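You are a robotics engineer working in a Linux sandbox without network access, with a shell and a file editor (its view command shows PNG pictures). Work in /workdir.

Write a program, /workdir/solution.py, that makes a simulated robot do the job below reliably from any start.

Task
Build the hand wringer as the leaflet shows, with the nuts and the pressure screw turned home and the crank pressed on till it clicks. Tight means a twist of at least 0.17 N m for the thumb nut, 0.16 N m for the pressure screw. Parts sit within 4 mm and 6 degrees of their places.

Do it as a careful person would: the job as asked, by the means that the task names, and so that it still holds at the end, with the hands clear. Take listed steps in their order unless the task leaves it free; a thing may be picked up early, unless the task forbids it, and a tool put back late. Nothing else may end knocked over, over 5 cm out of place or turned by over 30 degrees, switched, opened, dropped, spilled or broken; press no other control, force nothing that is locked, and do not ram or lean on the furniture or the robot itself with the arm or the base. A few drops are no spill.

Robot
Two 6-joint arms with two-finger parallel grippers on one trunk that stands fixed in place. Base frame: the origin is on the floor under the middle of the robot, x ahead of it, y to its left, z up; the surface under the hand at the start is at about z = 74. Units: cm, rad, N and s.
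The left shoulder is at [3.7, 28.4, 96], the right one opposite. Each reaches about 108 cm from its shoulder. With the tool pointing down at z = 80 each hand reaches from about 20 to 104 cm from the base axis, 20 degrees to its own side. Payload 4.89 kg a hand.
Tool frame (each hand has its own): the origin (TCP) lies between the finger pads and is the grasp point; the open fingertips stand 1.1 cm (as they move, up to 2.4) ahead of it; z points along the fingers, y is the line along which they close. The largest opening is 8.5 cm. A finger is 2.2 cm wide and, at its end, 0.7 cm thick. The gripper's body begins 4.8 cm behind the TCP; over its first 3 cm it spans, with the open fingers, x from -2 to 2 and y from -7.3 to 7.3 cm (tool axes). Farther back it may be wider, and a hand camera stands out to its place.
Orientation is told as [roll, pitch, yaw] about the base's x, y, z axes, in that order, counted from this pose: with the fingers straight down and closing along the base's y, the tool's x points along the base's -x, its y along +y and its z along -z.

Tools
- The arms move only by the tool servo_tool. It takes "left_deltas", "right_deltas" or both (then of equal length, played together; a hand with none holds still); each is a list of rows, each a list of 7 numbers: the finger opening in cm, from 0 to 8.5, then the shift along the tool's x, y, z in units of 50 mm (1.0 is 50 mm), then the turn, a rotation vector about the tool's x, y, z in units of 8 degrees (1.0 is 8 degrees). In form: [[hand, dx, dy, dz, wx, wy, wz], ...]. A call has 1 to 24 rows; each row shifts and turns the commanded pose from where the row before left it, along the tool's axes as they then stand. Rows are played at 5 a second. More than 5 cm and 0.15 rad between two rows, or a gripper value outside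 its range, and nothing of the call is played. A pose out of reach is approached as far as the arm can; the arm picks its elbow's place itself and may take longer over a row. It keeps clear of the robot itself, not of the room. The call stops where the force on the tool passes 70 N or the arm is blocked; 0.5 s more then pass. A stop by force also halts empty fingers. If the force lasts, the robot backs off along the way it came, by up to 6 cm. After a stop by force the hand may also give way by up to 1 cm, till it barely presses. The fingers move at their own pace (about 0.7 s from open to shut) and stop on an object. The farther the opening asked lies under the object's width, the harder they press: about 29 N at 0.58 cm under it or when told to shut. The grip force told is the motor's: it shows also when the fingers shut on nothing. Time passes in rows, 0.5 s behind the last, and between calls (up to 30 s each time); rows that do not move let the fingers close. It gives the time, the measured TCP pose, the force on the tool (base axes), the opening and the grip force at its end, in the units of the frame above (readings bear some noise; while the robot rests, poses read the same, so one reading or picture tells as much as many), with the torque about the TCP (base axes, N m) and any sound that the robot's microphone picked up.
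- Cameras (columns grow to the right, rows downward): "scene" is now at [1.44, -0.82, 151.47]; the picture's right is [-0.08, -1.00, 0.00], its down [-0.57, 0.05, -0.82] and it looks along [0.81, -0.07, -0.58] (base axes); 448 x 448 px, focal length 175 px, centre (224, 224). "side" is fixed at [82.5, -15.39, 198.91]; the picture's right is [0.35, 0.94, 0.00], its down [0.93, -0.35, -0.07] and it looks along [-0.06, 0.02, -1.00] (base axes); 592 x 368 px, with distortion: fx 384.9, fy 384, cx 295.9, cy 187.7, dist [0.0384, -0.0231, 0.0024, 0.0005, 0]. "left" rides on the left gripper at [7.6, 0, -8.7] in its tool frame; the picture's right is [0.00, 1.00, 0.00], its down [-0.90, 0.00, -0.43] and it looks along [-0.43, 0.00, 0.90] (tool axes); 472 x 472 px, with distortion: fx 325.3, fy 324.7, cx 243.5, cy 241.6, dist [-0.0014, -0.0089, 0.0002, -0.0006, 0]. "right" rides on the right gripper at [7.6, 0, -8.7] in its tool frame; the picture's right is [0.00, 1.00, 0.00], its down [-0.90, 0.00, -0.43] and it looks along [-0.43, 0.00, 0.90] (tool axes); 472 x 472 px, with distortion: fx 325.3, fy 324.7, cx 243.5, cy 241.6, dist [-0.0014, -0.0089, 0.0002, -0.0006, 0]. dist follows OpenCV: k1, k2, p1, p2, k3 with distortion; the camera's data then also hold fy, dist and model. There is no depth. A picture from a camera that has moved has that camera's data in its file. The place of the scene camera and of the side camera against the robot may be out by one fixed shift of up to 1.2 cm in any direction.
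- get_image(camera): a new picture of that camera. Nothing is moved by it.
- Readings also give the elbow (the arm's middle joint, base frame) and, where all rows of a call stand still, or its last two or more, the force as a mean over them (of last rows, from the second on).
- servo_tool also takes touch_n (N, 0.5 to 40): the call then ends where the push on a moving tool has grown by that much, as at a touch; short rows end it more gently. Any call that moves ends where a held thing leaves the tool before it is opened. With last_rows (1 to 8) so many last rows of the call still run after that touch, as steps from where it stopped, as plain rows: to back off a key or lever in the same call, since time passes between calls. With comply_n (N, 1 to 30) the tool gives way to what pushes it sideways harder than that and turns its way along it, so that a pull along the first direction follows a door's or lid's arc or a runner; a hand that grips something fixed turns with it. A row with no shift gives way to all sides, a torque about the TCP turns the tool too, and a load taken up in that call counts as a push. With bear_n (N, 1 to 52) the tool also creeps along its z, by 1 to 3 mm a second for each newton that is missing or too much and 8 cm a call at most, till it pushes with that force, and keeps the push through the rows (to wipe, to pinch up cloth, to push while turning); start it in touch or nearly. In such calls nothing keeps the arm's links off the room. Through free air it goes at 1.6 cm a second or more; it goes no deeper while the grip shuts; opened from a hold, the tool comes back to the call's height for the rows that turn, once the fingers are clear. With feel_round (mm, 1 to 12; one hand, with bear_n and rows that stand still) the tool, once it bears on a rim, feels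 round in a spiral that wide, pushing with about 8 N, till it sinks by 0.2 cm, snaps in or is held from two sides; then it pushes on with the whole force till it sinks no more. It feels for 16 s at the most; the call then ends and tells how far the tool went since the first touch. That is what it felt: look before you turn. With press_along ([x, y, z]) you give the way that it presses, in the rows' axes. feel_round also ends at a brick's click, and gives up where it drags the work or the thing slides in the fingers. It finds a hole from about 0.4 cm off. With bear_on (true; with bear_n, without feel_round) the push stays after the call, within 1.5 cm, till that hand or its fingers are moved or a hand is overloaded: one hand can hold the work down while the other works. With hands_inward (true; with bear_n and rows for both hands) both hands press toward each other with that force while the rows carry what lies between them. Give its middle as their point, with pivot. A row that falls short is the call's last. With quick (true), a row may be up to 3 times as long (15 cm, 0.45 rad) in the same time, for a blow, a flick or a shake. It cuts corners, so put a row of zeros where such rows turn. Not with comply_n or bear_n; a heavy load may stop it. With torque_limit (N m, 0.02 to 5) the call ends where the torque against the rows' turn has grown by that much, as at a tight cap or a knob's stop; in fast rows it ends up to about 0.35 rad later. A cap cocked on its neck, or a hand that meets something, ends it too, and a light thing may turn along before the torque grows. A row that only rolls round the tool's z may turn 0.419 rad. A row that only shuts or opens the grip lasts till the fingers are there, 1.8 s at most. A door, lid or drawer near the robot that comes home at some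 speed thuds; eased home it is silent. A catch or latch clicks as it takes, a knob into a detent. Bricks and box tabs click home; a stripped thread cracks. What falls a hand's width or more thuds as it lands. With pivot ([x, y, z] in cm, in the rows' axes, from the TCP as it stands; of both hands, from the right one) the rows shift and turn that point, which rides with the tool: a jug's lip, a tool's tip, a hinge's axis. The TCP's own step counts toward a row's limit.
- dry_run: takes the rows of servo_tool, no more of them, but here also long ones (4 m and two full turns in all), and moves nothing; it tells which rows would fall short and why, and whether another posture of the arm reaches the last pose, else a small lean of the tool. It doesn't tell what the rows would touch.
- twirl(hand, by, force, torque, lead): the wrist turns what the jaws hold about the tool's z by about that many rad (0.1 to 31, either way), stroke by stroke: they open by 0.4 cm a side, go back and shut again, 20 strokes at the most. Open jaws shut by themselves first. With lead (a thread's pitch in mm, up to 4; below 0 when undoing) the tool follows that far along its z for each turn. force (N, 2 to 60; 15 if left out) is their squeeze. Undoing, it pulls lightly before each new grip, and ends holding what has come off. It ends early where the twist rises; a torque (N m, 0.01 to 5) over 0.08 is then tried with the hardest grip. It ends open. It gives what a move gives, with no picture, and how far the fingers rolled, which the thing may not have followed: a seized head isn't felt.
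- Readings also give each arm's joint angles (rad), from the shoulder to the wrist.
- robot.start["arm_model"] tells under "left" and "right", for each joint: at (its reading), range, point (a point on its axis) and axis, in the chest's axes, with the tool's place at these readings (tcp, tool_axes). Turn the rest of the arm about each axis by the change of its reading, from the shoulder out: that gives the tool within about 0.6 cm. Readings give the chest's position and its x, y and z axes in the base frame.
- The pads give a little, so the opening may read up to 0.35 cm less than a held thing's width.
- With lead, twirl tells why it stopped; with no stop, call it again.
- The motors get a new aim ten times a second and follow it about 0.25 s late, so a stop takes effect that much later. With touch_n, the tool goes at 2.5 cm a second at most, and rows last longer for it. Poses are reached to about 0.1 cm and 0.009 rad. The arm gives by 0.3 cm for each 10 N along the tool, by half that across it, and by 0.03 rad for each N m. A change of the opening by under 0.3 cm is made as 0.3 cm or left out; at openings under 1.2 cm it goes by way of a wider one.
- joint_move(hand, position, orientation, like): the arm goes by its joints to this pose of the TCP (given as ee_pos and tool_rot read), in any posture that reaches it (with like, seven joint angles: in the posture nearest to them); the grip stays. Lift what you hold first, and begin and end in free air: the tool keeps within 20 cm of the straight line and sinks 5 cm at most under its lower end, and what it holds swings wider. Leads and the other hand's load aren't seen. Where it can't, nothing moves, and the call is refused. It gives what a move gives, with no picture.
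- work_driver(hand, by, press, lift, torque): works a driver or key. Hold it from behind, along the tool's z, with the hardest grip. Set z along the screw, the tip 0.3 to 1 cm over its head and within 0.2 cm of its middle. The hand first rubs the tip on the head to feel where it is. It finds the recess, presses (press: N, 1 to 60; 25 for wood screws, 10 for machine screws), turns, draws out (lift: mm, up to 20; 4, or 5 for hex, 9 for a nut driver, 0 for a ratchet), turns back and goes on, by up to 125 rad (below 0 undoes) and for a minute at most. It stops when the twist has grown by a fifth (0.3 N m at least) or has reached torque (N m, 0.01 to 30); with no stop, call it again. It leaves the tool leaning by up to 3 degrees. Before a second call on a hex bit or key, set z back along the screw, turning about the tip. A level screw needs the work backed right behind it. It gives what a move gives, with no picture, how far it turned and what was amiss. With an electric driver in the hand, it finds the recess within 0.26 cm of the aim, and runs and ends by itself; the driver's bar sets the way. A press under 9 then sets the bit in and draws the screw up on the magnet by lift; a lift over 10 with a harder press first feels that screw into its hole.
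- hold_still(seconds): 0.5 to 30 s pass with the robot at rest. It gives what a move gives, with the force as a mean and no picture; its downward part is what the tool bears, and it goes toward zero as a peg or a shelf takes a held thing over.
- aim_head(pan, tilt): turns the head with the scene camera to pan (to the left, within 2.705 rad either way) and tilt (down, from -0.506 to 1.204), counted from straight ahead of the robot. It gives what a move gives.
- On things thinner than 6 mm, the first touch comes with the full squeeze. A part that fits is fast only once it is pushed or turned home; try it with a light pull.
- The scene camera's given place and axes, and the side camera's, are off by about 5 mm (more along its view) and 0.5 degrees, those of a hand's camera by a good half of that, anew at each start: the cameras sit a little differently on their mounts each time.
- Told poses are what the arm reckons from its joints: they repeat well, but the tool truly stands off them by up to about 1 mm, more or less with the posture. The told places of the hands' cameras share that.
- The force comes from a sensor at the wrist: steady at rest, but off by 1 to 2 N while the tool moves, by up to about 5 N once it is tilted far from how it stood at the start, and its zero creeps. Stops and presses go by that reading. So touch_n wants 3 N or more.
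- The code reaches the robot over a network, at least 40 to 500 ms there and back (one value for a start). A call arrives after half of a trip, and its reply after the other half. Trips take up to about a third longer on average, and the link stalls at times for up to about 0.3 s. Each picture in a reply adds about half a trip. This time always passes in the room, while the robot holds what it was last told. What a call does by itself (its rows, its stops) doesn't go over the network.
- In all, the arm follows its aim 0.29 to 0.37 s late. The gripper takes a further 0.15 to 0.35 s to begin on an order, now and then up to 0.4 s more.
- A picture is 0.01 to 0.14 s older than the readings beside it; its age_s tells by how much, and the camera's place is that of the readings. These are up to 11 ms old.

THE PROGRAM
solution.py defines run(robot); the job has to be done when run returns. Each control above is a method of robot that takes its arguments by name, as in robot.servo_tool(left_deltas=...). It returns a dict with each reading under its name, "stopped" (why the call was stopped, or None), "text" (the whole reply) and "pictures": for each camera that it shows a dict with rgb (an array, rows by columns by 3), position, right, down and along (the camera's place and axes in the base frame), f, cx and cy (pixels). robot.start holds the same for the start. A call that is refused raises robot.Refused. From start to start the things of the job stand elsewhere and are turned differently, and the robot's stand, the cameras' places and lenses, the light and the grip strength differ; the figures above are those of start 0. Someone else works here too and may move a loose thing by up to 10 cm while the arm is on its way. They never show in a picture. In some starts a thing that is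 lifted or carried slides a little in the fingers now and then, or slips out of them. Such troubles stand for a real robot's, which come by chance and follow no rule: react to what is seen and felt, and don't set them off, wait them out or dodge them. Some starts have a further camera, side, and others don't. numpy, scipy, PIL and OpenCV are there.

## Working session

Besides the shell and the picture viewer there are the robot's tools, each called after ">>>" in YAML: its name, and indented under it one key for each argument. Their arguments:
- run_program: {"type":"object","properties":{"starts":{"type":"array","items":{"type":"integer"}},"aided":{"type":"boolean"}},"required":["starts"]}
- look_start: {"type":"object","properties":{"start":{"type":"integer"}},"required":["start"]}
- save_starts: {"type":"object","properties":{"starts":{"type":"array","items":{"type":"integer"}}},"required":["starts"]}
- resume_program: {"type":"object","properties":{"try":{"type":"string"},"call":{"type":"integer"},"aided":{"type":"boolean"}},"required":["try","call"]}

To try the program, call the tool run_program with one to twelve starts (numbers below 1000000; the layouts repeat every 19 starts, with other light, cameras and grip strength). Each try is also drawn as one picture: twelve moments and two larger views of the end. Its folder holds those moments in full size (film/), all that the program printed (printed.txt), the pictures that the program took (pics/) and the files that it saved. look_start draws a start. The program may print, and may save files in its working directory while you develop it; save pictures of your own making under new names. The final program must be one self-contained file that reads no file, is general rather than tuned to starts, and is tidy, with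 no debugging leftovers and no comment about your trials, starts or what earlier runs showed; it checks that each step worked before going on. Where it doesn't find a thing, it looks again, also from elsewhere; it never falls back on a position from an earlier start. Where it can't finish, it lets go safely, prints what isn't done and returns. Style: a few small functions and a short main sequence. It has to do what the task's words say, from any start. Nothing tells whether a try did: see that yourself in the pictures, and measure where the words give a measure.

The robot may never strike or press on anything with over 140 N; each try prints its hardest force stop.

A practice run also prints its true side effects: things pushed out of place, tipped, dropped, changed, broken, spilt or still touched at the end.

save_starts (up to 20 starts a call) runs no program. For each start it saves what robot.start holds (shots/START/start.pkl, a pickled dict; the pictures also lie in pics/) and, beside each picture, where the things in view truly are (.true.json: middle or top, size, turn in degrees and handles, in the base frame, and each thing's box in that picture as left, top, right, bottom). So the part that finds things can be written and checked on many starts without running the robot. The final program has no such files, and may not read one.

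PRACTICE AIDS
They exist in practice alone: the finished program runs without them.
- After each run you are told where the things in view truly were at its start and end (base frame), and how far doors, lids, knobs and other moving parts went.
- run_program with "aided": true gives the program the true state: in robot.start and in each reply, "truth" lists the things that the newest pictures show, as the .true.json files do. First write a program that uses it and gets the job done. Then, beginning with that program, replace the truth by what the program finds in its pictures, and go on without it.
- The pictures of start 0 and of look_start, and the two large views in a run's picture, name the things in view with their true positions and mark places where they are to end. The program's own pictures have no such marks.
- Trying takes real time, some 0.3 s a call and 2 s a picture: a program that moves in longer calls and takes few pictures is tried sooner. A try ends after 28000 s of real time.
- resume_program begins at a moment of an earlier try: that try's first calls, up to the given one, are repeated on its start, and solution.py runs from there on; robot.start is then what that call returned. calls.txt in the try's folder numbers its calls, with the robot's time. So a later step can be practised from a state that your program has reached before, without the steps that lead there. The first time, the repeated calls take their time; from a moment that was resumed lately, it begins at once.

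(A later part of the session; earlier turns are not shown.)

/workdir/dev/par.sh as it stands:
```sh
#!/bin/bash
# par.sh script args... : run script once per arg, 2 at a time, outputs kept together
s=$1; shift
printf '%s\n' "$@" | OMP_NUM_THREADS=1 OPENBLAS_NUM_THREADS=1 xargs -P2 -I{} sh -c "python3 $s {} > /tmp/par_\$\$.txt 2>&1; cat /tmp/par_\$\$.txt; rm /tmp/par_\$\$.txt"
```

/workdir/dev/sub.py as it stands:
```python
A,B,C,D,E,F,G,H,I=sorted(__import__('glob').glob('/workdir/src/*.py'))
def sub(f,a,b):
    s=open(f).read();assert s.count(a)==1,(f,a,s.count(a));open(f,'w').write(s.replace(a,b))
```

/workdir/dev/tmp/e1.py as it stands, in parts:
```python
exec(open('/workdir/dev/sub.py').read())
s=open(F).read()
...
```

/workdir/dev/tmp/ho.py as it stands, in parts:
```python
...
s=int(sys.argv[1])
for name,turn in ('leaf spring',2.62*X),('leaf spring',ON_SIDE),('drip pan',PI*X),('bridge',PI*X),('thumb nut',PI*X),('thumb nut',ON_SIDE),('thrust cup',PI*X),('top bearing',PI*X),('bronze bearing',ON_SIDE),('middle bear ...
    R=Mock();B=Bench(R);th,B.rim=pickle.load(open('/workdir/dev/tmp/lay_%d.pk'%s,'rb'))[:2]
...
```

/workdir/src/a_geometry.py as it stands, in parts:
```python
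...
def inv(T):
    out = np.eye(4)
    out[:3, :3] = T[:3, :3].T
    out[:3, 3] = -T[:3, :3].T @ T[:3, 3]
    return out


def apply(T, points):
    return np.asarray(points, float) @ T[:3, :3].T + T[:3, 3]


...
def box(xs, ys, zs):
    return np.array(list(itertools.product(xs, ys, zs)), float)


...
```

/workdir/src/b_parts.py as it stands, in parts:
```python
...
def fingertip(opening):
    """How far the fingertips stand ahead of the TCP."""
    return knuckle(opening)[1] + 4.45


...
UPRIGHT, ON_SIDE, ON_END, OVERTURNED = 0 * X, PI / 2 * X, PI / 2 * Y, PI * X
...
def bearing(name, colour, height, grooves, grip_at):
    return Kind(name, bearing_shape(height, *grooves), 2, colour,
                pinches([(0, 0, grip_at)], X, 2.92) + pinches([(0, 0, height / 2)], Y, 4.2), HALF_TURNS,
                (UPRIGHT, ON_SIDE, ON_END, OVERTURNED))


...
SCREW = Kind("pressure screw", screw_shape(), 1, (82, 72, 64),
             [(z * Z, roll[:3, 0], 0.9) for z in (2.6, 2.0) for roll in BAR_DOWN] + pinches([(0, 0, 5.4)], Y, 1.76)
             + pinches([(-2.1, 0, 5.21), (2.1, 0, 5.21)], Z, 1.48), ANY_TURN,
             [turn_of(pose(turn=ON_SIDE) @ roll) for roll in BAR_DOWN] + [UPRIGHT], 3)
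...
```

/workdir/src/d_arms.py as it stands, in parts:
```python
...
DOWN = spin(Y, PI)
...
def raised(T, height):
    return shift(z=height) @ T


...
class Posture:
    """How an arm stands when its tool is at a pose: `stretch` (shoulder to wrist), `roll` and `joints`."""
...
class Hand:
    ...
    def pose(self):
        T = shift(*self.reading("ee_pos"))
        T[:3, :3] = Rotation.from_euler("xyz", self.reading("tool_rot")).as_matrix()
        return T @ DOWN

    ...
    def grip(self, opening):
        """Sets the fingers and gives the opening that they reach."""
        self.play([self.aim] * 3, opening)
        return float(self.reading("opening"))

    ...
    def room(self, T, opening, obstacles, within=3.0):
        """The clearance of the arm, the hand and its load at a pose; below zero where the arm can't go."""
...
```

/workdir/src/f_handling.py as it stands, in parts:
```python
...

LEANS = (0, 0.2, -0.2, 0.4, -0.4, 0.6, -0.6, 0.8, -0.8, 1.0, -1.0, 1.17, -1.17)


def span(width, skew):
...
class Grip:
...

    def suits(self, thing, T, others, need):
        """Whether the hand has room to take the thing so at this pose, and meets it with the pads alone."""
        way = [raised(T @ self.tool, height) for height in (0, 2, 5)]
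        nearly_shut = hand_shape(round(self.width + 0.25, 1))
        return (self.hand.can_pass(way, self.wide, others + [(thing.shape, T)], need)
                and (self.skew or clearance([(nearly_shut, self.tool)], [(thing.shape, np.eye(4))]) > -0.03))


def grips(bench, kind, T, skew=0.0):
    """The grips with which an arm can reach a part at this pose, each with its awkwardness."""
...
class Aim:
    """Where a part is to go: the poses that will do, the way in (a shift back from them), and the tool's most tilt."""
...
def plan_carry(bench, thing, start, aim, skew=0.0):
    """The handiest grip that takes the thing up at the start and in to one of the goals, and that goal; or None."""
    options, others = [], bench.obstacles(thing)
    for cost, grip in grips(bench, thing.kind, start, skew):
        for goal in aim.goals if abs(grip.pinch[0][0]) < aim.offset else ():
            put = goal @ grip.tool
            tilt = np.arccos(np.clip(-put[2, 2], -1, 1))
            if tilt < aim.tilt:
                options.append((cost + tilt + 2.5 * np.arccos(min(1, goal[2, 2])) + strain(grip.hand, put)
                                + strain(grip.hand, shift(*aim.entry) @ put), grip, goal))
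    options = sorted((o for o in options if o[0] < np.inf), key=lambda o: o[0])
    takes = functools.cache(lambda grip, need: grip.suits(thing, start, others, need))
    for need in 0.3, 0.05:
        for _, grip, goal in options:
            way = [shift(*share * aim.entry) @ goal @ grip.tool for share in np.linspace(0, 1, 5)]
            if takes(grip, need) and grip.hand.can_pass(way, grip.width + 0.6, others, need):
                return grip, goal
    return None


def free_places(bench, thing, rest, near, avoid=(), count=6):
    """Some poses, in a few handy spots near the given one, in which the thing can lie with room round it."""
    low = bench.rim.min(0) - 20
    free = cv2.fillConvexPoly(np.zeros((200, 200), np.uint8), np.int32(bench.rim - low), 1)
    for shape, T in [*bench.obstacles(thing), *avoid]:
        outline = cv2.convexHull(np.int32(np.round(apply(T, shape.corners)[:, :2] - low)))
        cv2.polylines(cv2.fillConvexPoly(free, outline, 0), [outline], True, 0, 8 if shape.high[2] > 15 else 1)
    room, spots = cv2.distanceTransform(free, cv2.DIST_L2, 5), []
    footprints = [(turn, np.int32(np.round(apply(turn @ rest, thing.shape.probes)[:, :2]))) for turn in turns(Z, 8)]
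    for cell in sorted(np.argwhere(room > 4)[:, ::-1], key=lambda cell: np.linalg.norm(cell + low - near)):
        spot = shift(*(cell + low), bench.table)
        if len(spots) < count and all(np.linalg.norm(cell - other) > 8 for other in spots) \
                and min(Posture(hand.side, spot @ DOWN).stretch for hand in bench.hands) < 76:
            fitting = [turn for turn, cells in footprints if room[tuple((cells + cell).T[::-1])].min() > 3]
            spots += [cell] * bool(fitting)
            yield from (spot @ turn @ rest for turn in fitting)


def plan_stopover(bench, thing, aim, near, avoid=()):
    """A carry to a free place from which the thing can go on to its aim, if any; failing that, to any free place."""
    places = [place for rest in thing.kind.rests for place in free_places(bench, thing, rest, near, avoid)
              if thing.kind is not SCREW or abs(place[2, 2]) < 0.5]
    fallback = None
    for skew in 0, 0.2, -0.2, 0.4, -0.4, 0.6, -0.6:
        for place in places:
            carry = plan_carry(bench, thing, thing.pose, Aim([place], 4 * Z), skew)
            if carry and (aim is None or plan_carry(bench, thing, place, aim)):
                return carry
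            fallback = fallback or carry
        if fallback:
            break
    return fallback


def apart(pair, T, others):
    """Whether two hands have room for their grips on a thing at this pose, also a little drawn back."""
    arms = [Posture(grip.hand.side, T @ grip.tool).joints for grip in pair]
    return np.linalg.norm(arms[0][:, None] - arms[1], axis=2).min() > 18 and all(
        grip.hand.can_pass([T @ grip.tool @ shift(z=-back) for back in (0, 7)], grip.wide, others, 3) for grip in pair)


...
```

```bash
cd /workdir && python3 - <<'E'
exec(open('/workdir/dev/sub.py').read())
sub(F,'''    def suits(self, thing, T, others, need):''','''    def keep_off_table(self, T):
        """Draws the grip up as far as the fingertips need for laying the part down at this pose."""
        put = T @ self.tool
        lowest = apply(put, box((-1.1, 1.1), (0,), (fingertip(self.width),)))[:, 2].min()
        self.tool = inv(T) @ raised(put, np.clip(self.hand.bench.table + 0.12 - lowest, 0, 0.8))

    def suits(self, thing, T, others, need):''')
sub(F,'''    for cost, grip in grips(bench, thing.kind, start, skew):
        for goal''','''    for cost, grip in grips(bench, thing.kind, start, skew):
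        grip.keep_off_table(aim.goals[0])
        for goal''')
sub(F,'''    """Some poses, in a few handy spots near the given one, in which the thing can lie with room round it."""''',
'''    """Poses in which the thing can lie, in a few spots near the given one; the farther the spot, the roomier."""''')
sub(F,'''        if len(spots) < count and all(np.linalg.norm(cell - other) > 8 for other in spots) \\
                and min(Posture(hand.side, spot @ DOWN).stretch for hand in bench.hands) < 76:''',
'''        if (len(spots) < 6 and room[cell[1], cell[0]] > 4 + 2 * len(spots)
                and all(np.linalg.norm(cell - other) > 8 for other in spots)
                and min(Posture(hand.side, spot @ DOWN).stretch for hand in bench.hands) < 76):''')
sub(F,"def free_places(bench, thing, rest, near, avoid=(), count=6):","def free_places(bench, thing, rest, near, avoid=()):")
s=open(F).read();a=s.index("def plan_stopover");b=s.index("def apart")
s=s[:a]+'''def plan_stopover(bench, thing, aim, near, avoid=()):
    """The first of the fewest carries, by way of free places, after which the thing can go to its aim, if it has one."""
    groups, aims = [list(free_places(bench, thing, rest, near, avoid)) for rest in thing.kind.rests
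                    if thing.kind is not SCREW or abs(rest[2, 2]) < 0.5], [aim]
    for _ in range(3):
        handy = [[place for place in places if not aim or any(plan_carry(bench, thing, place, goal) for goal in aims)]
                 for places in groups]
        aims = [Aim(places, 4 * Z) for places in handy if places]
        for skew, goal in itertools.product(SKEWS, aims):
            carry = plan_carry(bench, thing, thing.pose, goal, skew)
            if carry:
                return carry
        groups = [[place for place in places if not any(place is P for P in good)] for places, good in zip(groups, handy)]
    return None


'''+s[b:]
s=s.replace("1.17, -1.17)\n","1.17, -1.17)\nSKEWS = (0, 0.2, -0.2, 0.4, -0.4, 0.6, -0.6)\n",1)
open(F,'w').write(s)
sub(B,'''HALF_TURNS,
                (UPRIGHT, ON_SIDE, ON_END, OVERTURNED))''','''HALF_TURNS,
                (UPRIGHT, ON_SIDE, ON_END, OVERTURNED)[:4 - all(grooves)])''')
E
sed -i "s/^for name,turn in ('leaf spring',2.62\*X),('leaf spring',ON_SIDE),('drip pan',PI\*X),('bridge',PI\*X),/for name,turn in /" dev/tmp/ho.py; cat dev/tmp/slips.py; time timeout 560 dev/par.sh dev/tmp/ho.py 1 5 2>&1 | cut -c1-150
```

```text
import glob,re,sys
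for f in sorted(glob.glob('/workdir/runs/0%s*/log.txt'%(sys.argv[1] if len(sys.argv)>1 else '2[6-9]'))):
    L=open(f).read().splitlines()
    for i,l in enumerate(L):
        if l.startswith('TROUBLE') and 'slipped' in l:
            rows=[x for x in L[:i] if re.match(r'\s+[\d.]+ [lr] \d+ rows',x)]
            last=rows[-1];prev=rows[-2]
            g=lambda x:re.search(r'^\s+([\d.]+).*?at \[(.*?)\]',x).groups()
            nxt=[x for x in L[i+1:i+400] if x.startswith('found') and l.split('the ')[1].split(' slipped')[0] in x]
            print(f.split('/')[3],l[12:].split(' slipped')[0],g(prev)[1].split(),'->',g(last)[1].split(),'|',nxt[0][6:] if nxt else None)
/workdir/src/f_handling.py:294: UserWarning: Gimbal lock detected. Setting third angle to zero since it is not possible to uniquely determine all angl
  elif not move_aside(bench, thing, aim, near):
1 thumb nut [3.1 0.  0. ]
    stopover thumb nut left (-0.6, 0) [39.63 14.61 75.5 ] [180.    0.  169.3] -> [44.37 -3.47 75.22] [ 90.   0. 135.]
    stopover thumb nut right (0.8, 0) [44.37 -3.47 75.22] [ 90.   0. 135.] -> [ 90.9  -46.94  74.  ] [ 0.  0. 90.]
    carry thumb nut right 0 [0.  0.  1.1] [68.65  2.46 97.76] [ 1.799e+02 -1.000e-01 -1.483e+02]
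    cpu 57 []
1 thumb nut [1.6 0.  0. ]
    stopover thumb nut left (-0.6, 0) [39.5  13.87 75.22] [ 90.    0.  169.3] -> [44.9  -2.94 74.  ] [  0.   0. 135.]
    carry thumb nut left 0 [0.  0.  1.1] [68.65  2.46 97.76] [-179.9   -0.2  151.7]
    cpu 14 []
1 thrust cup [3.1 0.  0. ]
    stopover thrust cup right (0.8, 0) [ 83.61 -35.66  75.38] [180.    0.  174.3] -> [ 84.21 -35.94  75.19] [90.  0. 90.]
    carry thrust cup right 0.4 [0.   0.   1.05] [67.06  1.49 92.73] [ 179.7   67.  -148.6]
    cpu 32 []
1 top bearing [3.1 0.  0. ]
    stopover top bearing left (-0.4, 0.2) [ 43.58 -11.85  76.2 ] [-180.     0.    71.4] -> [43.9   1.96 76.1 ] [ 90.   0. 180.]
    carry top bearing right 0.6 [0.  0.  1.8] [67.18 -8.79 95.34] [ 179.9   55.5 -178.4]
    cpu 8 []
1 bronze bearing [1.6 0.  0. ]
    carry bronze bearing right 0.4 [0.  0.  1.2] [67.15 -8.79 94.47] [ 179.9   66.9 -178.4]
    cpu 0 []
1 middle bearing [0.  1.6 0. ]
    stopover middle bearing right (0, 0) [ 48.77 -10.94  75.46] [-15.5  90.    0. ] -> [43.   -3.94 75.46] [-0. 90.  0.]
    stopover middle bearing right (-0.6, 0) [43.   -3.94 75.46] [-0. 90.  0.] -> [ 89.9  -25.94  74.  ] [ 0.  0. 90.]
    carry middle bearing right 0 [0.  0.  2.8] [68.97 -8.73 97.03] [ 180.    -0.2 -178.3]
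    cpu 18 []
1 crank [-0.  -1.6 -0. ]
    stopover crank right (1.17, 0) [ 62.08 -16.82  75.7 ] [ 18.5 -90.    0. ] -> [ 91.8  -28.96  75.09] [-90.   0. 180.]
    carry crank right -0.4 [ 0.   0.  -3.3] [ 64.7  -13.    83.18] [ 180.    44.  -178.3]
    cpu 13 []
/workdir/src/f_handling.py:294: UserWarning: Gimbal lock detected. Setting third angle to zero since it is not possible to uniquely determine all angl
  elif not move_aside(bench, thing, aim, near):
5 thumb nut [3.1 0.  0. ]
    stopover thumb nut right (0, 0) [ 52.52 -18.67  75.5 ] [180.    0.   75.7] -> [ 84.2 -50.   75.5] [180.   0.  45.]
    stopover thumb nut right (-0.4, 0) [ 84.2 -50.   75.5] [180.   0.  45.] -> [ 78.2  -41.75  75.22] [ 90.   0. 180.]
    stopover thumb nut right (-0.4, 0) [ 78.2  -41.75  75.22] [ 90.   0. 180.] -> [ 78.2 -41.   74. ] [  0.   0. 180.]
    carry thumb nut right 0 [0.  0.  1.1] [67.45 -8.59 97.74] [-1.798e+02  1.000e-01 -1.510e+02]
    cpu 138 []
5 thumb nut [1.6 0.  0. ]
    stopover thumb nut left (0, 0) [ 51.79 -18.48  75.22] [90.   0.  75.7] -> [ 43.67 -18.47  75.22] [90.  0. 45.]
    stopover thumb nut right (0.8, 0) [ 43.67 -18.47  75.22] [90.  0. 45.] -> [ 77.2 -35.   74. ] [ 0.  0. 90.]
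    carry thumb nut right 0 [0.  0.  1.1] [67.45 -8.59 97.74] [-1.798e+02  1.000e-01 -1.510e+02]
    cpu 67 []
5 thrust cup [3.1 0.  0. ]
    stopover thrust cup right (0.8, 0) [ 39.51 -25.96  75.38] [180.    0.  135.4] -> [ 74.51 -33.    75.19] [90.  0. 90.]
    carry thrust cup right 0.4 [0.   0.   1.05] [65.84 -9.49 92.7 ] [-179.6   67.2 -150.6]
    cpu 30 []
5 top bearing [3.1 0.  0. ]
    stopover top bearing right (0.8, 0) [ 48.4  -32.05  76.2 ] [180.    0.   82.1] -> [49.1  -6.   75.46] [-0. 90.  0.]
    stopover top bearing left (-0.6, 0) [49.1  -6.   75.46] [-0. 90.  0.] -> [76.2 41.  74. ] [  0.   0. -90.]
    carry top bearing left 0 [0.  0.  1.8] [67.65  2.61 95.99] [-179.9    0.2  179. ]
    cpu 27 []
5 bronze bearing [1.6 0.  0. ]
    carry bronze bearing right 0.4 [0.  0.  1.2] [65.83  2.64 94.42] [-179.7   67.2  179.2]
    cpu 0 []
5 middle bearing [0.  1.6 0. ]
    stopover middle bearing right (0, 0) [ 55.   -30.2   75.46] [-40.3  90.    0. ] -> [ 81.3  -47.    75.46] [-0. 90.  0.]
    stopover middle bearing right (-0.4, 0) [ 81.3  -47.    75.46] [-0. 90.  0.] -> [ 79.2 -40.   74. ] [ 0.  0. 90.]
    carry middle bearing right 0 [0.  0.  2.8] [67.64  2.61 96.99] [-179.9    0.2  179. ]
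    cpu 18 []
5 crank [-0.  -1.6 -0. ]
    stopover crank right (-0.2, 0) [ 60.75 -25.35  75.7 ] [ -0.7 -90.    0. ] -> [ 73.2  -31.98  75.7 ] [-90. -90.   0.]
    stopover crank right (0.8, 0) [ 73.2  -31.98  75.7 ] [-90. -90.   0.] -> [ 77.1  -29.98  75.09] [ 90.   0. 180.]
    carry crank right -0.4 [ 0.   0.  -3.3] [63.4   6.81 83.12] [-179.9   44.3  179.1]
    cpu 59 []
real	5m41.131s
user	7m52.407s
sys	0m0.327s
```

```bash
cd /workdir && grep -h -E '^carry (pressure|crank)' runs/029*/log.txt | cut -c1-120; python3 dev/tmp/slips.py | cut -c1-200; cat dev/exp/common.py dev/exp/wheel.py; ls runs | tail -40 | tr '\n' ' '
```

```text
carry pressure screw left 0.4 [0.  0.  2.6] [ 69.6  -11.69  97.51] [-179.8   67.   150.8]
carry pressure screw right 0.6 [0.  0.  2.6] [ 74.4  -23.34  97.67] [-179.9   55.5  178.3]
carry crank right -0.4 [ 0.   0.  -3.3] [ 71.64 -38.64  83.97] [-179.9   32.6  178.2]
carry crank right -0.4 [ 0.   0.  -3.3] [ 71.64 -38.64  83.97] [-179.9   32.6  178.2]
carry pressure screw right 0.4 [0.  0.  2.6] [ 72.87 -19.25  97.45] [ 179.9   67.  -178.4]
carry crank right -0.4 [ 0.   0.  -3.3] [ 71.11 -34.66  83.98] [-180.    32.6 -178.3]
carry pressure screw right -0.6 [0.  0.  2.6] [ 73.76 -15.28  97.81] [-179.9  -55.6  120.1]
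carry pressure screw right -0.6 [0.  0.  2.6] [ 73.76 -15.27  97.81] [-179.9  -55.6  120.1]
carry pressure screw right -0.6 [0.  0.  2.6] [ 73.76 -15.26  97.81] [-179.9  -55.6  120.1]
carry pressure screw right -0.6 [0.  0.  2.6] [ 73.76 -15.28  97.81] [-179.9  -55.6  120.1]
carry pressure screw right -0.6 [0.  0.  2.6] [ 73.77 -15.29  97.81] [-179.9  -55.6  120.1]
carry pressure screw right -0.6 [0.  0.  2.6] [ 73.77 -15.29  97.81] [-179.9  -55.6  120.1]
carry pressure screw right -0.6 [0.  0.  2.6] [71.16 -7.62 97.84] [-179.9  -55.7  120. ]
carry pressure screw right -0.6 [0.  0.  2.6] [71.17 -7.64 97.84] [-179.9  -55.7  120. ]
carry pressure screw right -0.6 [0.  0.  2.6] [71.17 -7.64 97.84] [-179.9  -55.7  120. ]
carry pressure screw right -0.6 [0.  0.  2.6] [71.17 -7.64 97.84] [-179.9  -55.7  120. ]
carry pressure screw right -0.6 [0.  0.  2.6] [71.16 -7.63 97.84] [-179.9  -55.7  120. ]
carry pressure screw right -0.6 [0.  0.  2.6] [71.17 -7.64 97.84] [-179.9  -55.7  120. ]
carry pressure screw right 0.6 [0.  0.  2.6] [ 72.   -18.38  97.82] [-179.9   55.5 -174. ]
carry crank right -0.4 [ 0.   0.  -3.3] [ 71.21 -33.93  84.02] [-179.8   32.6 -174.1]
carry pressure screw right 0.6 [0.  0.  2.6] [ 73.56 -19.75  97.77] [-179.9   55.5  172.8]
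carry crank right -0.4 [ 0.   0.  -3.3] [ 69.27 -34.66  84.02] [-179.9   32.5  172.7]
carry pressure screw right 0.4 [0.  0.  2.6] [65.77 -9.36 97.5 ] [ 179.9   66.9 -151.3]
carry crank right -0.4 [ 0.   0.  -3.3] [ 62.93 -23.89  84.14] [-179.8   32.7  179.1]
026_start15 bronze bearing ['56.94', '2.42', '80.99'] -> ['56.97', '2.44', '98.56'] | bronze bearing 0.45 [56.32  2.53 73.94] [ -0.   -0.  -86.7]
026_start15 thumb nut ['64.04', '-27.01', '76.68'] -> ['64.06', '-27.', '80.6'] | thumb nut 0.61 [ 65.17 -19.39  74.02] [ 0.   0.  37.9]
026_start15 thumb nut ['67.35', '-2.62', '76.71'] -> ['67.41', '-2.68', '80.61'] | thumb nut 0.48 [ 71.97 -19.51  73.99] [ 0.   0.  74.9]
026_start6 drip pan ['77.74', '-23.94', '101.82'] -> ['77.76', '-23.92', '83.05'] | drip pan 0.72 [ 77.96 -23.69  77.25] [-180.    -0.   177.7]
026_start6 middle bearing ['42.79', '-12.22', '78.39'] -> ['42.76', '-12.24', '82.35'] | middle bearing 0.5 [ 44.81 -12.84  75.48] [-84.5  90.  -90.9]
026_start8 bronze bearing ['49.7', '-4.15', '81.'] -> ['49.7', '-4.13', '91.51'] | bronze bearing 0.5 [50.03 -3.18 73.99] [  0.   -0.  -91.4]
026_start8 thumb nut ['74.04', '-9.37', '80.74'] -> ['68.87', '-11.53', '100.93'] | thumb nut 0.6 [60.69 -7.46 73.98] [  0.    0.  169.4]
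026_start8 pressure screw ['49.35', '-31.31', '76.84'] -> ['49.32', '-31.32', '80.86'] | None
028_start15 thumb nut ['71.85', '-19.52', '80.72'] -> ['71.85', '-19.51', '81.54'] | thumb nut 0.61 [ 65.35 -19.42  73.98] [ 0.   0.  38.2]
028_start6 bridge ['57.75', '18.18', '80.62'] -> ['57.68', '18.27', '94.92'] | bridge 0.64 [58.01 19.53 73.95] [ 0.000e+00  1.000e-01 -1.779e+02]
029_start10 leaf spring ['61.72', '9.37', '81.84'] -> ['76.54', '0.76', '92.47'] | None
029_start11 bronze bearing ['54.08', '-5.85', '80.88'] -> ['53.99', '-5.85', '91.2'] | bronze bearing 0.51 [54.15 -5.87 74.  ] [  -0.    -0.  -179.6]
029_start12 bronze bearing ['65.66', '-32.81', '80.75'] -> ['68.12', '-32.35', '102.94'] | bronze bearing 0.55 [ 66.06 -31.54  73.95] [ 0.   0.  82.1]
029_start12 top bearing ['59.42', '-34.13', '77.3'] -> ['59.41', '-34.11', '81.31'] | top bearing 0.56 [ 60.78 -18.42  74.04] [  -0.     0.  -125.6]
029_start12 crank ['58.01', '-61.91', '80.98'] -> ['71.56', '-41.88', '84.11'] | crank 0.47 [ 77.94 -45.04  75.08] [-90.    0.  -65.8]
029_start5 feed board ['57.76', '-45.46', '80.38'] -> ['57.76', '-45.47', '94.12'] | feed board 0.75 [ 55.13 -56.6   74.04] [  0.   -0.  174.7]
029_start9 middle bearing ['55.97', '11.01', '82.56'] -> ['58.84', '11.37', '104.82'] | None
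exec(open('/workdir/dev/lib.py').read())
import traceback
def cradle_at(T): return (Shape([box((-7,7),(-6.3,6.3),(0,0.8))]+mirrored([box((5,6.4),(-6.3,6.3),(0,2.6))],0),step=0.5),T)
def start1(bench):
    L=[(FRAME,68.55,2.4,0,-88.3),(PAN,48.76,-28.84,0,5.9),(BRONZE,43.43,-18.86,0,-105.4),(BRONZE,46.48,15.31,0,-82.8),(TOP,43.28,-11.91,0,-108.6),(TOP,42.19,4.14,0,-88.8),
       (MIDDLE,50.35,-10.49,0,-164.6),(MIDDLE,49.49,9.36,0,-81.2),(BOARD,56.86,-36.69,0,-.6),(BOARD,64,-49,0,4),(CUP,83.38,-35.7,0,0),(PUCK,72.21,-27.96,0,0),(NUT,55.43,2.59,0,0),(NUT,39.71,14.53,0,0),
       (DRIVE_ROLLER,57.8,22,2.67,0),(TOP_ROLLER,57.8,29.06,2.67,0),(BRIDGE,57.18,38.79,0,.7),(SPRING,59.66,54.55,0,139.3)]
    bench.things=[Thing(k,at(x,y,74+z,d)) for k,x,y,z,d in L]
    bench.frame=bench.things[0]
    bench.fixtures=[cradle_at(at(57.8,25.5,74,0))]
def save(bench,tag):
    d=dict(things=[(t.kind.name,t.pose,t.seat) for t in bench.things],mounts=[h.mount for h in bench.hands],told=[h.told_mount for h in bench.hands],table=bench.table,fixtures=bench.fixtures and [T for s,T in bench.fixtures],
           hands=[(h.aim,h.opening,bench.things.index(h.held) if h.held else None,h.hold) for h in bench.hands])
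    pickle.dump(d,open('state_%s.pk'%tag,'wb'));note('=== saved',tag,'time',max(h.reply['time_s'] for h in bench.hands));print('saved',tag,max(h.reply['time_s'] for h in bench.hands))
def restore(robot,path):
    d=pickle.load(open(path,'rb'));K={k.name:k for k in globals().values() if isinstance(k,Kind)}
    robot.start.setdefault('pictures',{})
    for h in ('left','right'):
        if h not in robot.start['pictures']: robot.start['pictures'][h]=robot.get_image(camera=h)['pictures'][h]
    b=Bench(robot)
    for n,T,s in d['things']:
        b.things.append(Thing(K[n],T));b.things[-1].seat=s
    b.frame=b.things[0];b.table=d['table'];b.fixtures=[cradle_at(T) for T in d['fixtures']]
    for h,m,t,(aim,o,k,hold) in zip(b.hands,d['mounts'],d['told'],d['hands']):
        h.mount,h.told_mount,h.aim,h.opening,h.hold=m,t,aim,o,hold;h.held=None if k is None else b.things[k]
    return b
def park(hand): hand.travel(pose((42,58*hand.side,110),hand.side*0.3*Z)@DOWN)
def loose(bench,kind): return [t for t in bench.things if t.kind is kind and t.seat is None]
def truth(bench,name):
    note('TRUTH',[ (o['centre'],o['yaw'],o['tilt']) for o in bench.robot.get_image(camera='side')['truth'] if o['name']==name])
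def put(bench,kind,seat,drop,entry,k=0):
    t=loose(bench,kind)[k];note('=====',kind.name)
    rel=raised(seat,drop)
    goals=[bench.frame.pose@rel@spin(Z,2*PI*k/kind.turns) for k in range(kind.turns)]
    t0=time.time();grip,goal=plan_carry(bench,t,goals,entry);hand=grip.hand
    note('plan',hand.name,grip.lean,fmt(grip.tool),round(time.time()-t0,2))
    rel=inv(bench.frame.pose)@goal
    for h in bench.hands:
        if h is not hand and h.aim[1,3]*h.side<50: park(h)
    pick(bench,t,grip)
    sight_held(hand,hand.look())
    T=hover(bench,hand,rel,entry+2)
    approach(hand,raised(T,entry))
    s=hand.move(raised(T,0.6),0.4,touch_n=5) or (drop==0 and hand.move(raised(T,-0.3),0.12,touch_n=4))
    note('stop',s,'at',(hand.pose[:3,3]-T[:3,3]).round(2))
    return t,hand,T,raised(rel,-drop)
def finish(bench,t,hand,seat,rise):
    let_go(hand,rise);t.seat=seat
    hand.move(raised(hand.aim,3),opening=8.5)
    sight(bench,t,hand.look(),[.1,.1,.3,.02,.02,.02])
def press(hand,goal,way=-Z,limit=35,near=0.3):
    idle=hand.reading('wrist_force')@way
    def short(): return (goal[:3,3]-hand.pose[:3,3])@way
    for k in range(14):
        before=short()
        s=hand.move(shift(*way*(max(before,0)+0.25 if k==0 else np.clip(before,0,0.2)+0.2))@hand.aim,0.4,touch_n=limit)
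        force=idle-hand.reading('wrist_force')@way
        note('   press short',round(short(),2),'force',round(force,1))
        if s or force>limit or (short()<near and before-short()<0.07): break
    hand.move(hand.pose)
    return short()
def put(bench,kind,seat,drop,entry,k=0,limit=30):
    t=loose(bench,kind)[k];note('=====',kind.name)
    goals=[bench.frame.pose@raised(seat,drop)@spin(Z,2*PI*k/kind.turns) for k in range(kind.turns)]
    grip,goal=plan_carry(bench,t,goals,entry);hand=grip.hand
    note('plan',hand.name,grip.lean,fmt(grip.tool))
    rel=inv(bench.frame.pose)@goal
    for h in bench.hands:
        if h is not hand and h.aim[1,3]*h.side<50: park(h)
    pick(bench,t,grip)
    T=hover(bench,hand,rel,entry+1.5)
    hand.move(raised(T,entry),1.5)
    s=hand.move(raised(T,0.6),0.3,touch_n=4) or hand.move(raised(T,-0.3),0.12,touch_n=4)
    note('stop',bool(s),'at',(hand.pose[:3,3]-T[:3,3]).round(2))
    return t,hand,T,raised(rel,-drop)
def push_home(bench,t,seat,drop):
    opts=[]
    for hand,flip,lean in itertools.product(bench.hands,(0,PI),(-.8,.8)):
        g=Grip(hand,t.kind.grips[0],flip,lean);T=bench.frame.pose@seat@g.tool
        P=[raised(T,h) for h in np.linspace(0,drop+8,8)]
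        c=strain(hand,P[0])+strain(hand,P[-1])+(hand.aim[1,3]*hand.side>50)
        if c<np.inf and can_pass(hand,P,g.wide,bench.obstacles(t),0.1): opts.append((c,g))
    g=min(opts,key=lambda o:o[0])[1];hand=g.hand;note('regrip',hand.name,g.lean)
    for h in bench.hands:
        if h is not hand and h.aim[1,3]*h.side<50: park(h)
    hand.travel(raised(bench.frame.pose@seat@g.tool,14),g.wide)
    v=hand.look();F=sight(bench,bench.frame,v,[0.12, 0.12, 0.08, 0.002, 0.002, 0.015]).pose
    sight(bench,t,v,[.05,.05,.5,.005,.005,.005])
    T=F@seat@g.tool
    hand.move(raised(T,drop),0.5,touch_n=6);hand.grip(g.width-1)
    press(hand,T);hand.grip(g.wide);t.seat=seat
    sight(bench,t,hand.look(),[.05,.05,.5,.005,.005,.005])
    hand.move(raised(T,14),2,touch_n=8)
def poke(point,yaw,lean):
    "tool pose whose lowest shut fingertip edge is at the point"
    return pose(point,yaw*Z)@spin(Y,lean)@DOWN@shift(-1.1*np.sign(lean),0,-fingertip(0))
def push_home(bench,t,seat,drop):
    opts=[];top=t.shape.high[2]-0.19*(t.kind is not TOP)
    for hand,yaw,lean in itertools.product(bench.hands,(0,PI),(-.87,.87)):
        G=poke((0,0,top),yaw,lean);G=shift(x=-.3*np.sign(G[0,2]))@G
        T=bench.frame.pose@seat@G
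        P=[raised(T,h) for h in np.linspace(0,drop+3,8)]
        c=strain(hand,P[0])+strain(hand,P[-1])+(hand.aim[1,3]*hand.side>50)
        ok=c<np.inf and can_pass(hand,P,0,bench.obstacles(t),0.0)
        note('  opt',hand.name,yaw,lean,round(c,2),ok,[round(hand.room(p,0,[],bench.obstacles(t)),2) for p in P])
        if ok: opts.append((c,hand,G))
    _,hand,G=min(opts,key=lambda o:o[0])
    for h in bench.hands:
        if h is not hand and h.aim[1,3]*h.side<50: park(h)
    hand.travel(raised(bench.frame.pose@seat@G,drop+3),0)
    v=hand.look();F=sight(bench,bench.frame,v,[0.12, 0.12, 0.08, 0.002, 0.002, 0.015]).pose
    sight(bench,t,v,[.05,.05,.5,.005,.005,.005])
    T=F@seat@G
    hand.move(raised(T,drop+1),1)
    press(hand,T,limit=40);t.seat=seat
    hand.move(raised(hand.aim,2),1)
    sight(bench,t,hand.look(),[.05,.05,.5,.005,.005,.005])
    hand.move(raised(T,drop+3),2,touch_n=8)

def poke(point,yaw,lean):
    return pose(point,yaw*Z)@spin(Y,lean)@DOWN@shift(1.1*np.sign(lean),0,-fingertip(0))
def press(hand,goal,way=-Z,limit=50,near=0.3,home=True):
    idle=hand.reading('wrist_force')
    def short(): return (goal[:3,3]-hand.pose[:3,3])@way
    for k in range(40):
        before=short();step=np.clip(before,0.3,1.0)
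        s=hand.play([shift(*way*step*q)@hand.aim for q in (.5,1)])
        f=hand.reading('wrist_force')-idle;force=-f@way
        note('   press short',round(short(),2),'force',f.round(1))
        if s or force>limit or (short()<near and (not home or (before-short()<0.1 and force>8))): break
    hand.move(hand.pose)
    return short()
def push_home(bench,t,seat,drop,vertical=False):
    opts=[];top=t.shape.high[2]-0.19*(t.kind is not TOP)
    for hand,yaw,lean in itertools.product(bench.hands,(PI/2,-PI/2) if vertical else (0,PI),(0,) if vertical else (-1.0,1.0)):
        G=poke((0,0,top),yaw,lean);G=shift(x=.9*np.sign(lean)*np.cos(yaw))@G
        T=bench.frame.pose@seat@G
        P=[raised(T,h) for h in np.linspace(0,drop+3,8)]
        c=strain(hand,P[0])+strain(hand,P[-1])+(hand.aim[1,3]*hand.side>50)
        ok=c<np.inf and can_pass(hand,P,0,bench.obstacles(t),0.0)
        note('  opt',hand.name,round(yaw),lean,round(c,2),ok,round(min(hand.room(p,0,[],bench.obstacles(t)) for p in P),2))
        if ok: opts.append((c,hand,G))
    _,hand,G=min(opts,key=lambda o:o[0])
    for h in bench.hands:
        if h is not hand and h.aim[1,3]*h.side<50: park(h)
    hand.travel(raised(bench.frame.pose@seat@G,drop+2),0)
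    v=hand.look();F=sight(bench,bench.frame,v,[0.12, 0.12, 0.08, 0.002, 0.002, 0.015]).pose
    T=F@seat@G
    hand.move(raised(T,drop+.5),1)
    left=press(hand,T,home=not vertical);t.seat=raised(seat,left)
    hand.move(raised(T,drop+3),2,touch_n=8)
    truth(bench,t.kind.name)
def bearing(b,kind,seat):
    drop=18.58-seat[2,3]
    t,hand,T,seat=put(b,kind,seat,drop,2.2)
    let_go(hand,4);t.seat=raised(seat,drop)
    mid=min(drop,18.58+t.shape.high[2]-18.0)
    push_home(b,t,raised(seat,drop-mid),mid,True)
    push_home(b,t,seat,drop-mid)
def plain(b,kind,seat,entry):
    t,hand,T,seat=put(b,kind,seat,0,entry)
    assert press(hand,T,limit=12)<1
    finish(b,t,hand,seat,entry);truth(b,kind.name)
def nut(b,seat):
    IN_HAND[4]=.01
    t,h,T,seat=put(b,NUT,raised(seat,.7),0,2.2)
    rolled=0
    for k in range(3):
        h.reply=r=b.robot.twirl(hand=h.name,by=31,lead=1,torque=.25);rolled+=r['fingers rolled']
        note('twirl',r['stopped'],rolled,r['time_s'],(h.pose[:3,3]-T[:3,3]).round(2),h.reading('tool_rot'),h.reading('torque'))
        if r['stopped']: break
    h.aim=h.pose;h.opening=float(h.reading('opening'));h.held=None;t.seat=raised(seat,-.7)
    h.move(raised(h.aim,4),1);h.grip(8.5);sight(b,t,h.look(),[.1,.1,.3,.005,.005,.005])
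    IN_HAND[4]=.04
def put(bench,kind,seat,drop,entry,k=0):
    t=loose(bench,kind)[k];note('=====',kind.name)
    goals=[bench.frame.pose@raised(seat,drop)@S for S in kind.alike]
    grip,goal=plan_carry(bench,t,goals,entry*Z);hand=grip.hand
    note('plan',hand.name,grip.lean,fmt(t.pose@grip.tool),fmt(goal@grip.tool))
    rel=inv(bench.frame.pose)@goal
    for h in bench.hands:
        if h is not hand and h.aim[1,3]*h.side<50: park(h)
    pick(bench,t,grip)
    T=hover(bench,hand,rel,entry+1.5)
    hand.move(raised(T,entry),1.5)
    s=hand.move(raised(T,0.6),0.3,touch_n=4) or hand.move(raised(T,-0.3),0.12,touch_n=4)
    note('stop',bool(s),'at',(hand.pose[:3,3]-T[:3,3]).round(2))
    return t,hand,T,raised(rel,-drop)
def screw_at(): 
    T=np.array([[0.794, -0.0, 0.607, 51.05], [0.607, -0.0, -0.794, -16.766], [0.0, 1.0, 0.0, 74.871], [0.0, 0.0, 0.0, 1.0]]);T[:3,:3]=Rotation.from_matrix(T[:3,:3]).as_matrix();return T
def screw_at(): return at(51.02,-16.72,74.87,38)@spin(X,PI/2)@shift(z=-.27)
def board(b,s):
    for th in .24,.28,.32:
        seat=shift(0,s*(6.2+2.1-.15),8.3)@spin(X,-s*th)@shift(y=-s*2.1)
        if plan_carry(b,loose(b,BOARD)[0],[b.frame.pose@seat@S for S in BOARD.alike],1.8*Z): break
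    note('tilt',th)
    t,h,T,seat=put(b,BOARD,seat,0,1.8)
    assert h.pose[2,3]-T[2,3]<.35
    t.seat=shift(0,s*6.2,8.25);h.held=None;h.grip(5.0);h.move(h.aim@shift(z=-4),1);h.grip(6);sight(b,t,h.look(),[.1,.1,.3,.05,.02,.02]);truth(b,'feed board')
def board(b,s):
    t=loose(b,BOARD)[0];note('===== board')
    for th in .24,.28,.32:
        seat=shift(0,s*(6.2+2.1-.15),8.3)@spin(X,-s*th)@shift(y=-s*2.1)
        p=plan_carry(b,t,[b.frame.pose@seat@S for S in BOARD.alike],1.8*Z)
        if p: break
    grip,goal=p;h=grip.hand;rel=inv(b.frame.pose)@goal;note('plan',th,h.name,grip.lean,fmt(goal@grip.tool))
    pick(b,t,grip)
    off=shift(0,s*2,0)
    T=hover(b,h,off@rel,3);T=shift(*-b.frame.pose[:3,1]*s*2)@T
    h.move(raised(T,1.8),1)
    s2=h.move(raised(T,-0.3),0.15,touch_n=4);note('stop',bool(s2),'at',(h.pose[:3,3]-T[:3,3]).round(2));truth(b,'feed board')
    assert h.pose[2,3]-T[2,3]<.35
    t.seat=shift(0,s*6.2,8.25);h.held=None;h.grip(5.0);h.move(h.aim@shift(z=-4),1);h.grip(6);sight(b,t,h.look(),[.1,.1,.3,.05,.02,.02]);truth(b,'feed board')

STEPS=STEPS[:3]+STEPS[14:16]
024_start7 024_start8 024_start9 025_start11 025_start12 025_start13 025_start14 025_start15 025_start16 025_start17 025_start18 025_start2 026_start0 026_start1 026_start15 026_start2 026_start6 026_start8 027_start1 028_start0 028_start10 028_start14 028_start15 028_start4 028_start6 029_start10 029_start11 029_start12 029_start13 029_start14 029_start16 029_start17 029_start3 029_start4 029_start5 029_start7 029_start9 030_start0 030_start1 030_start2 
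```

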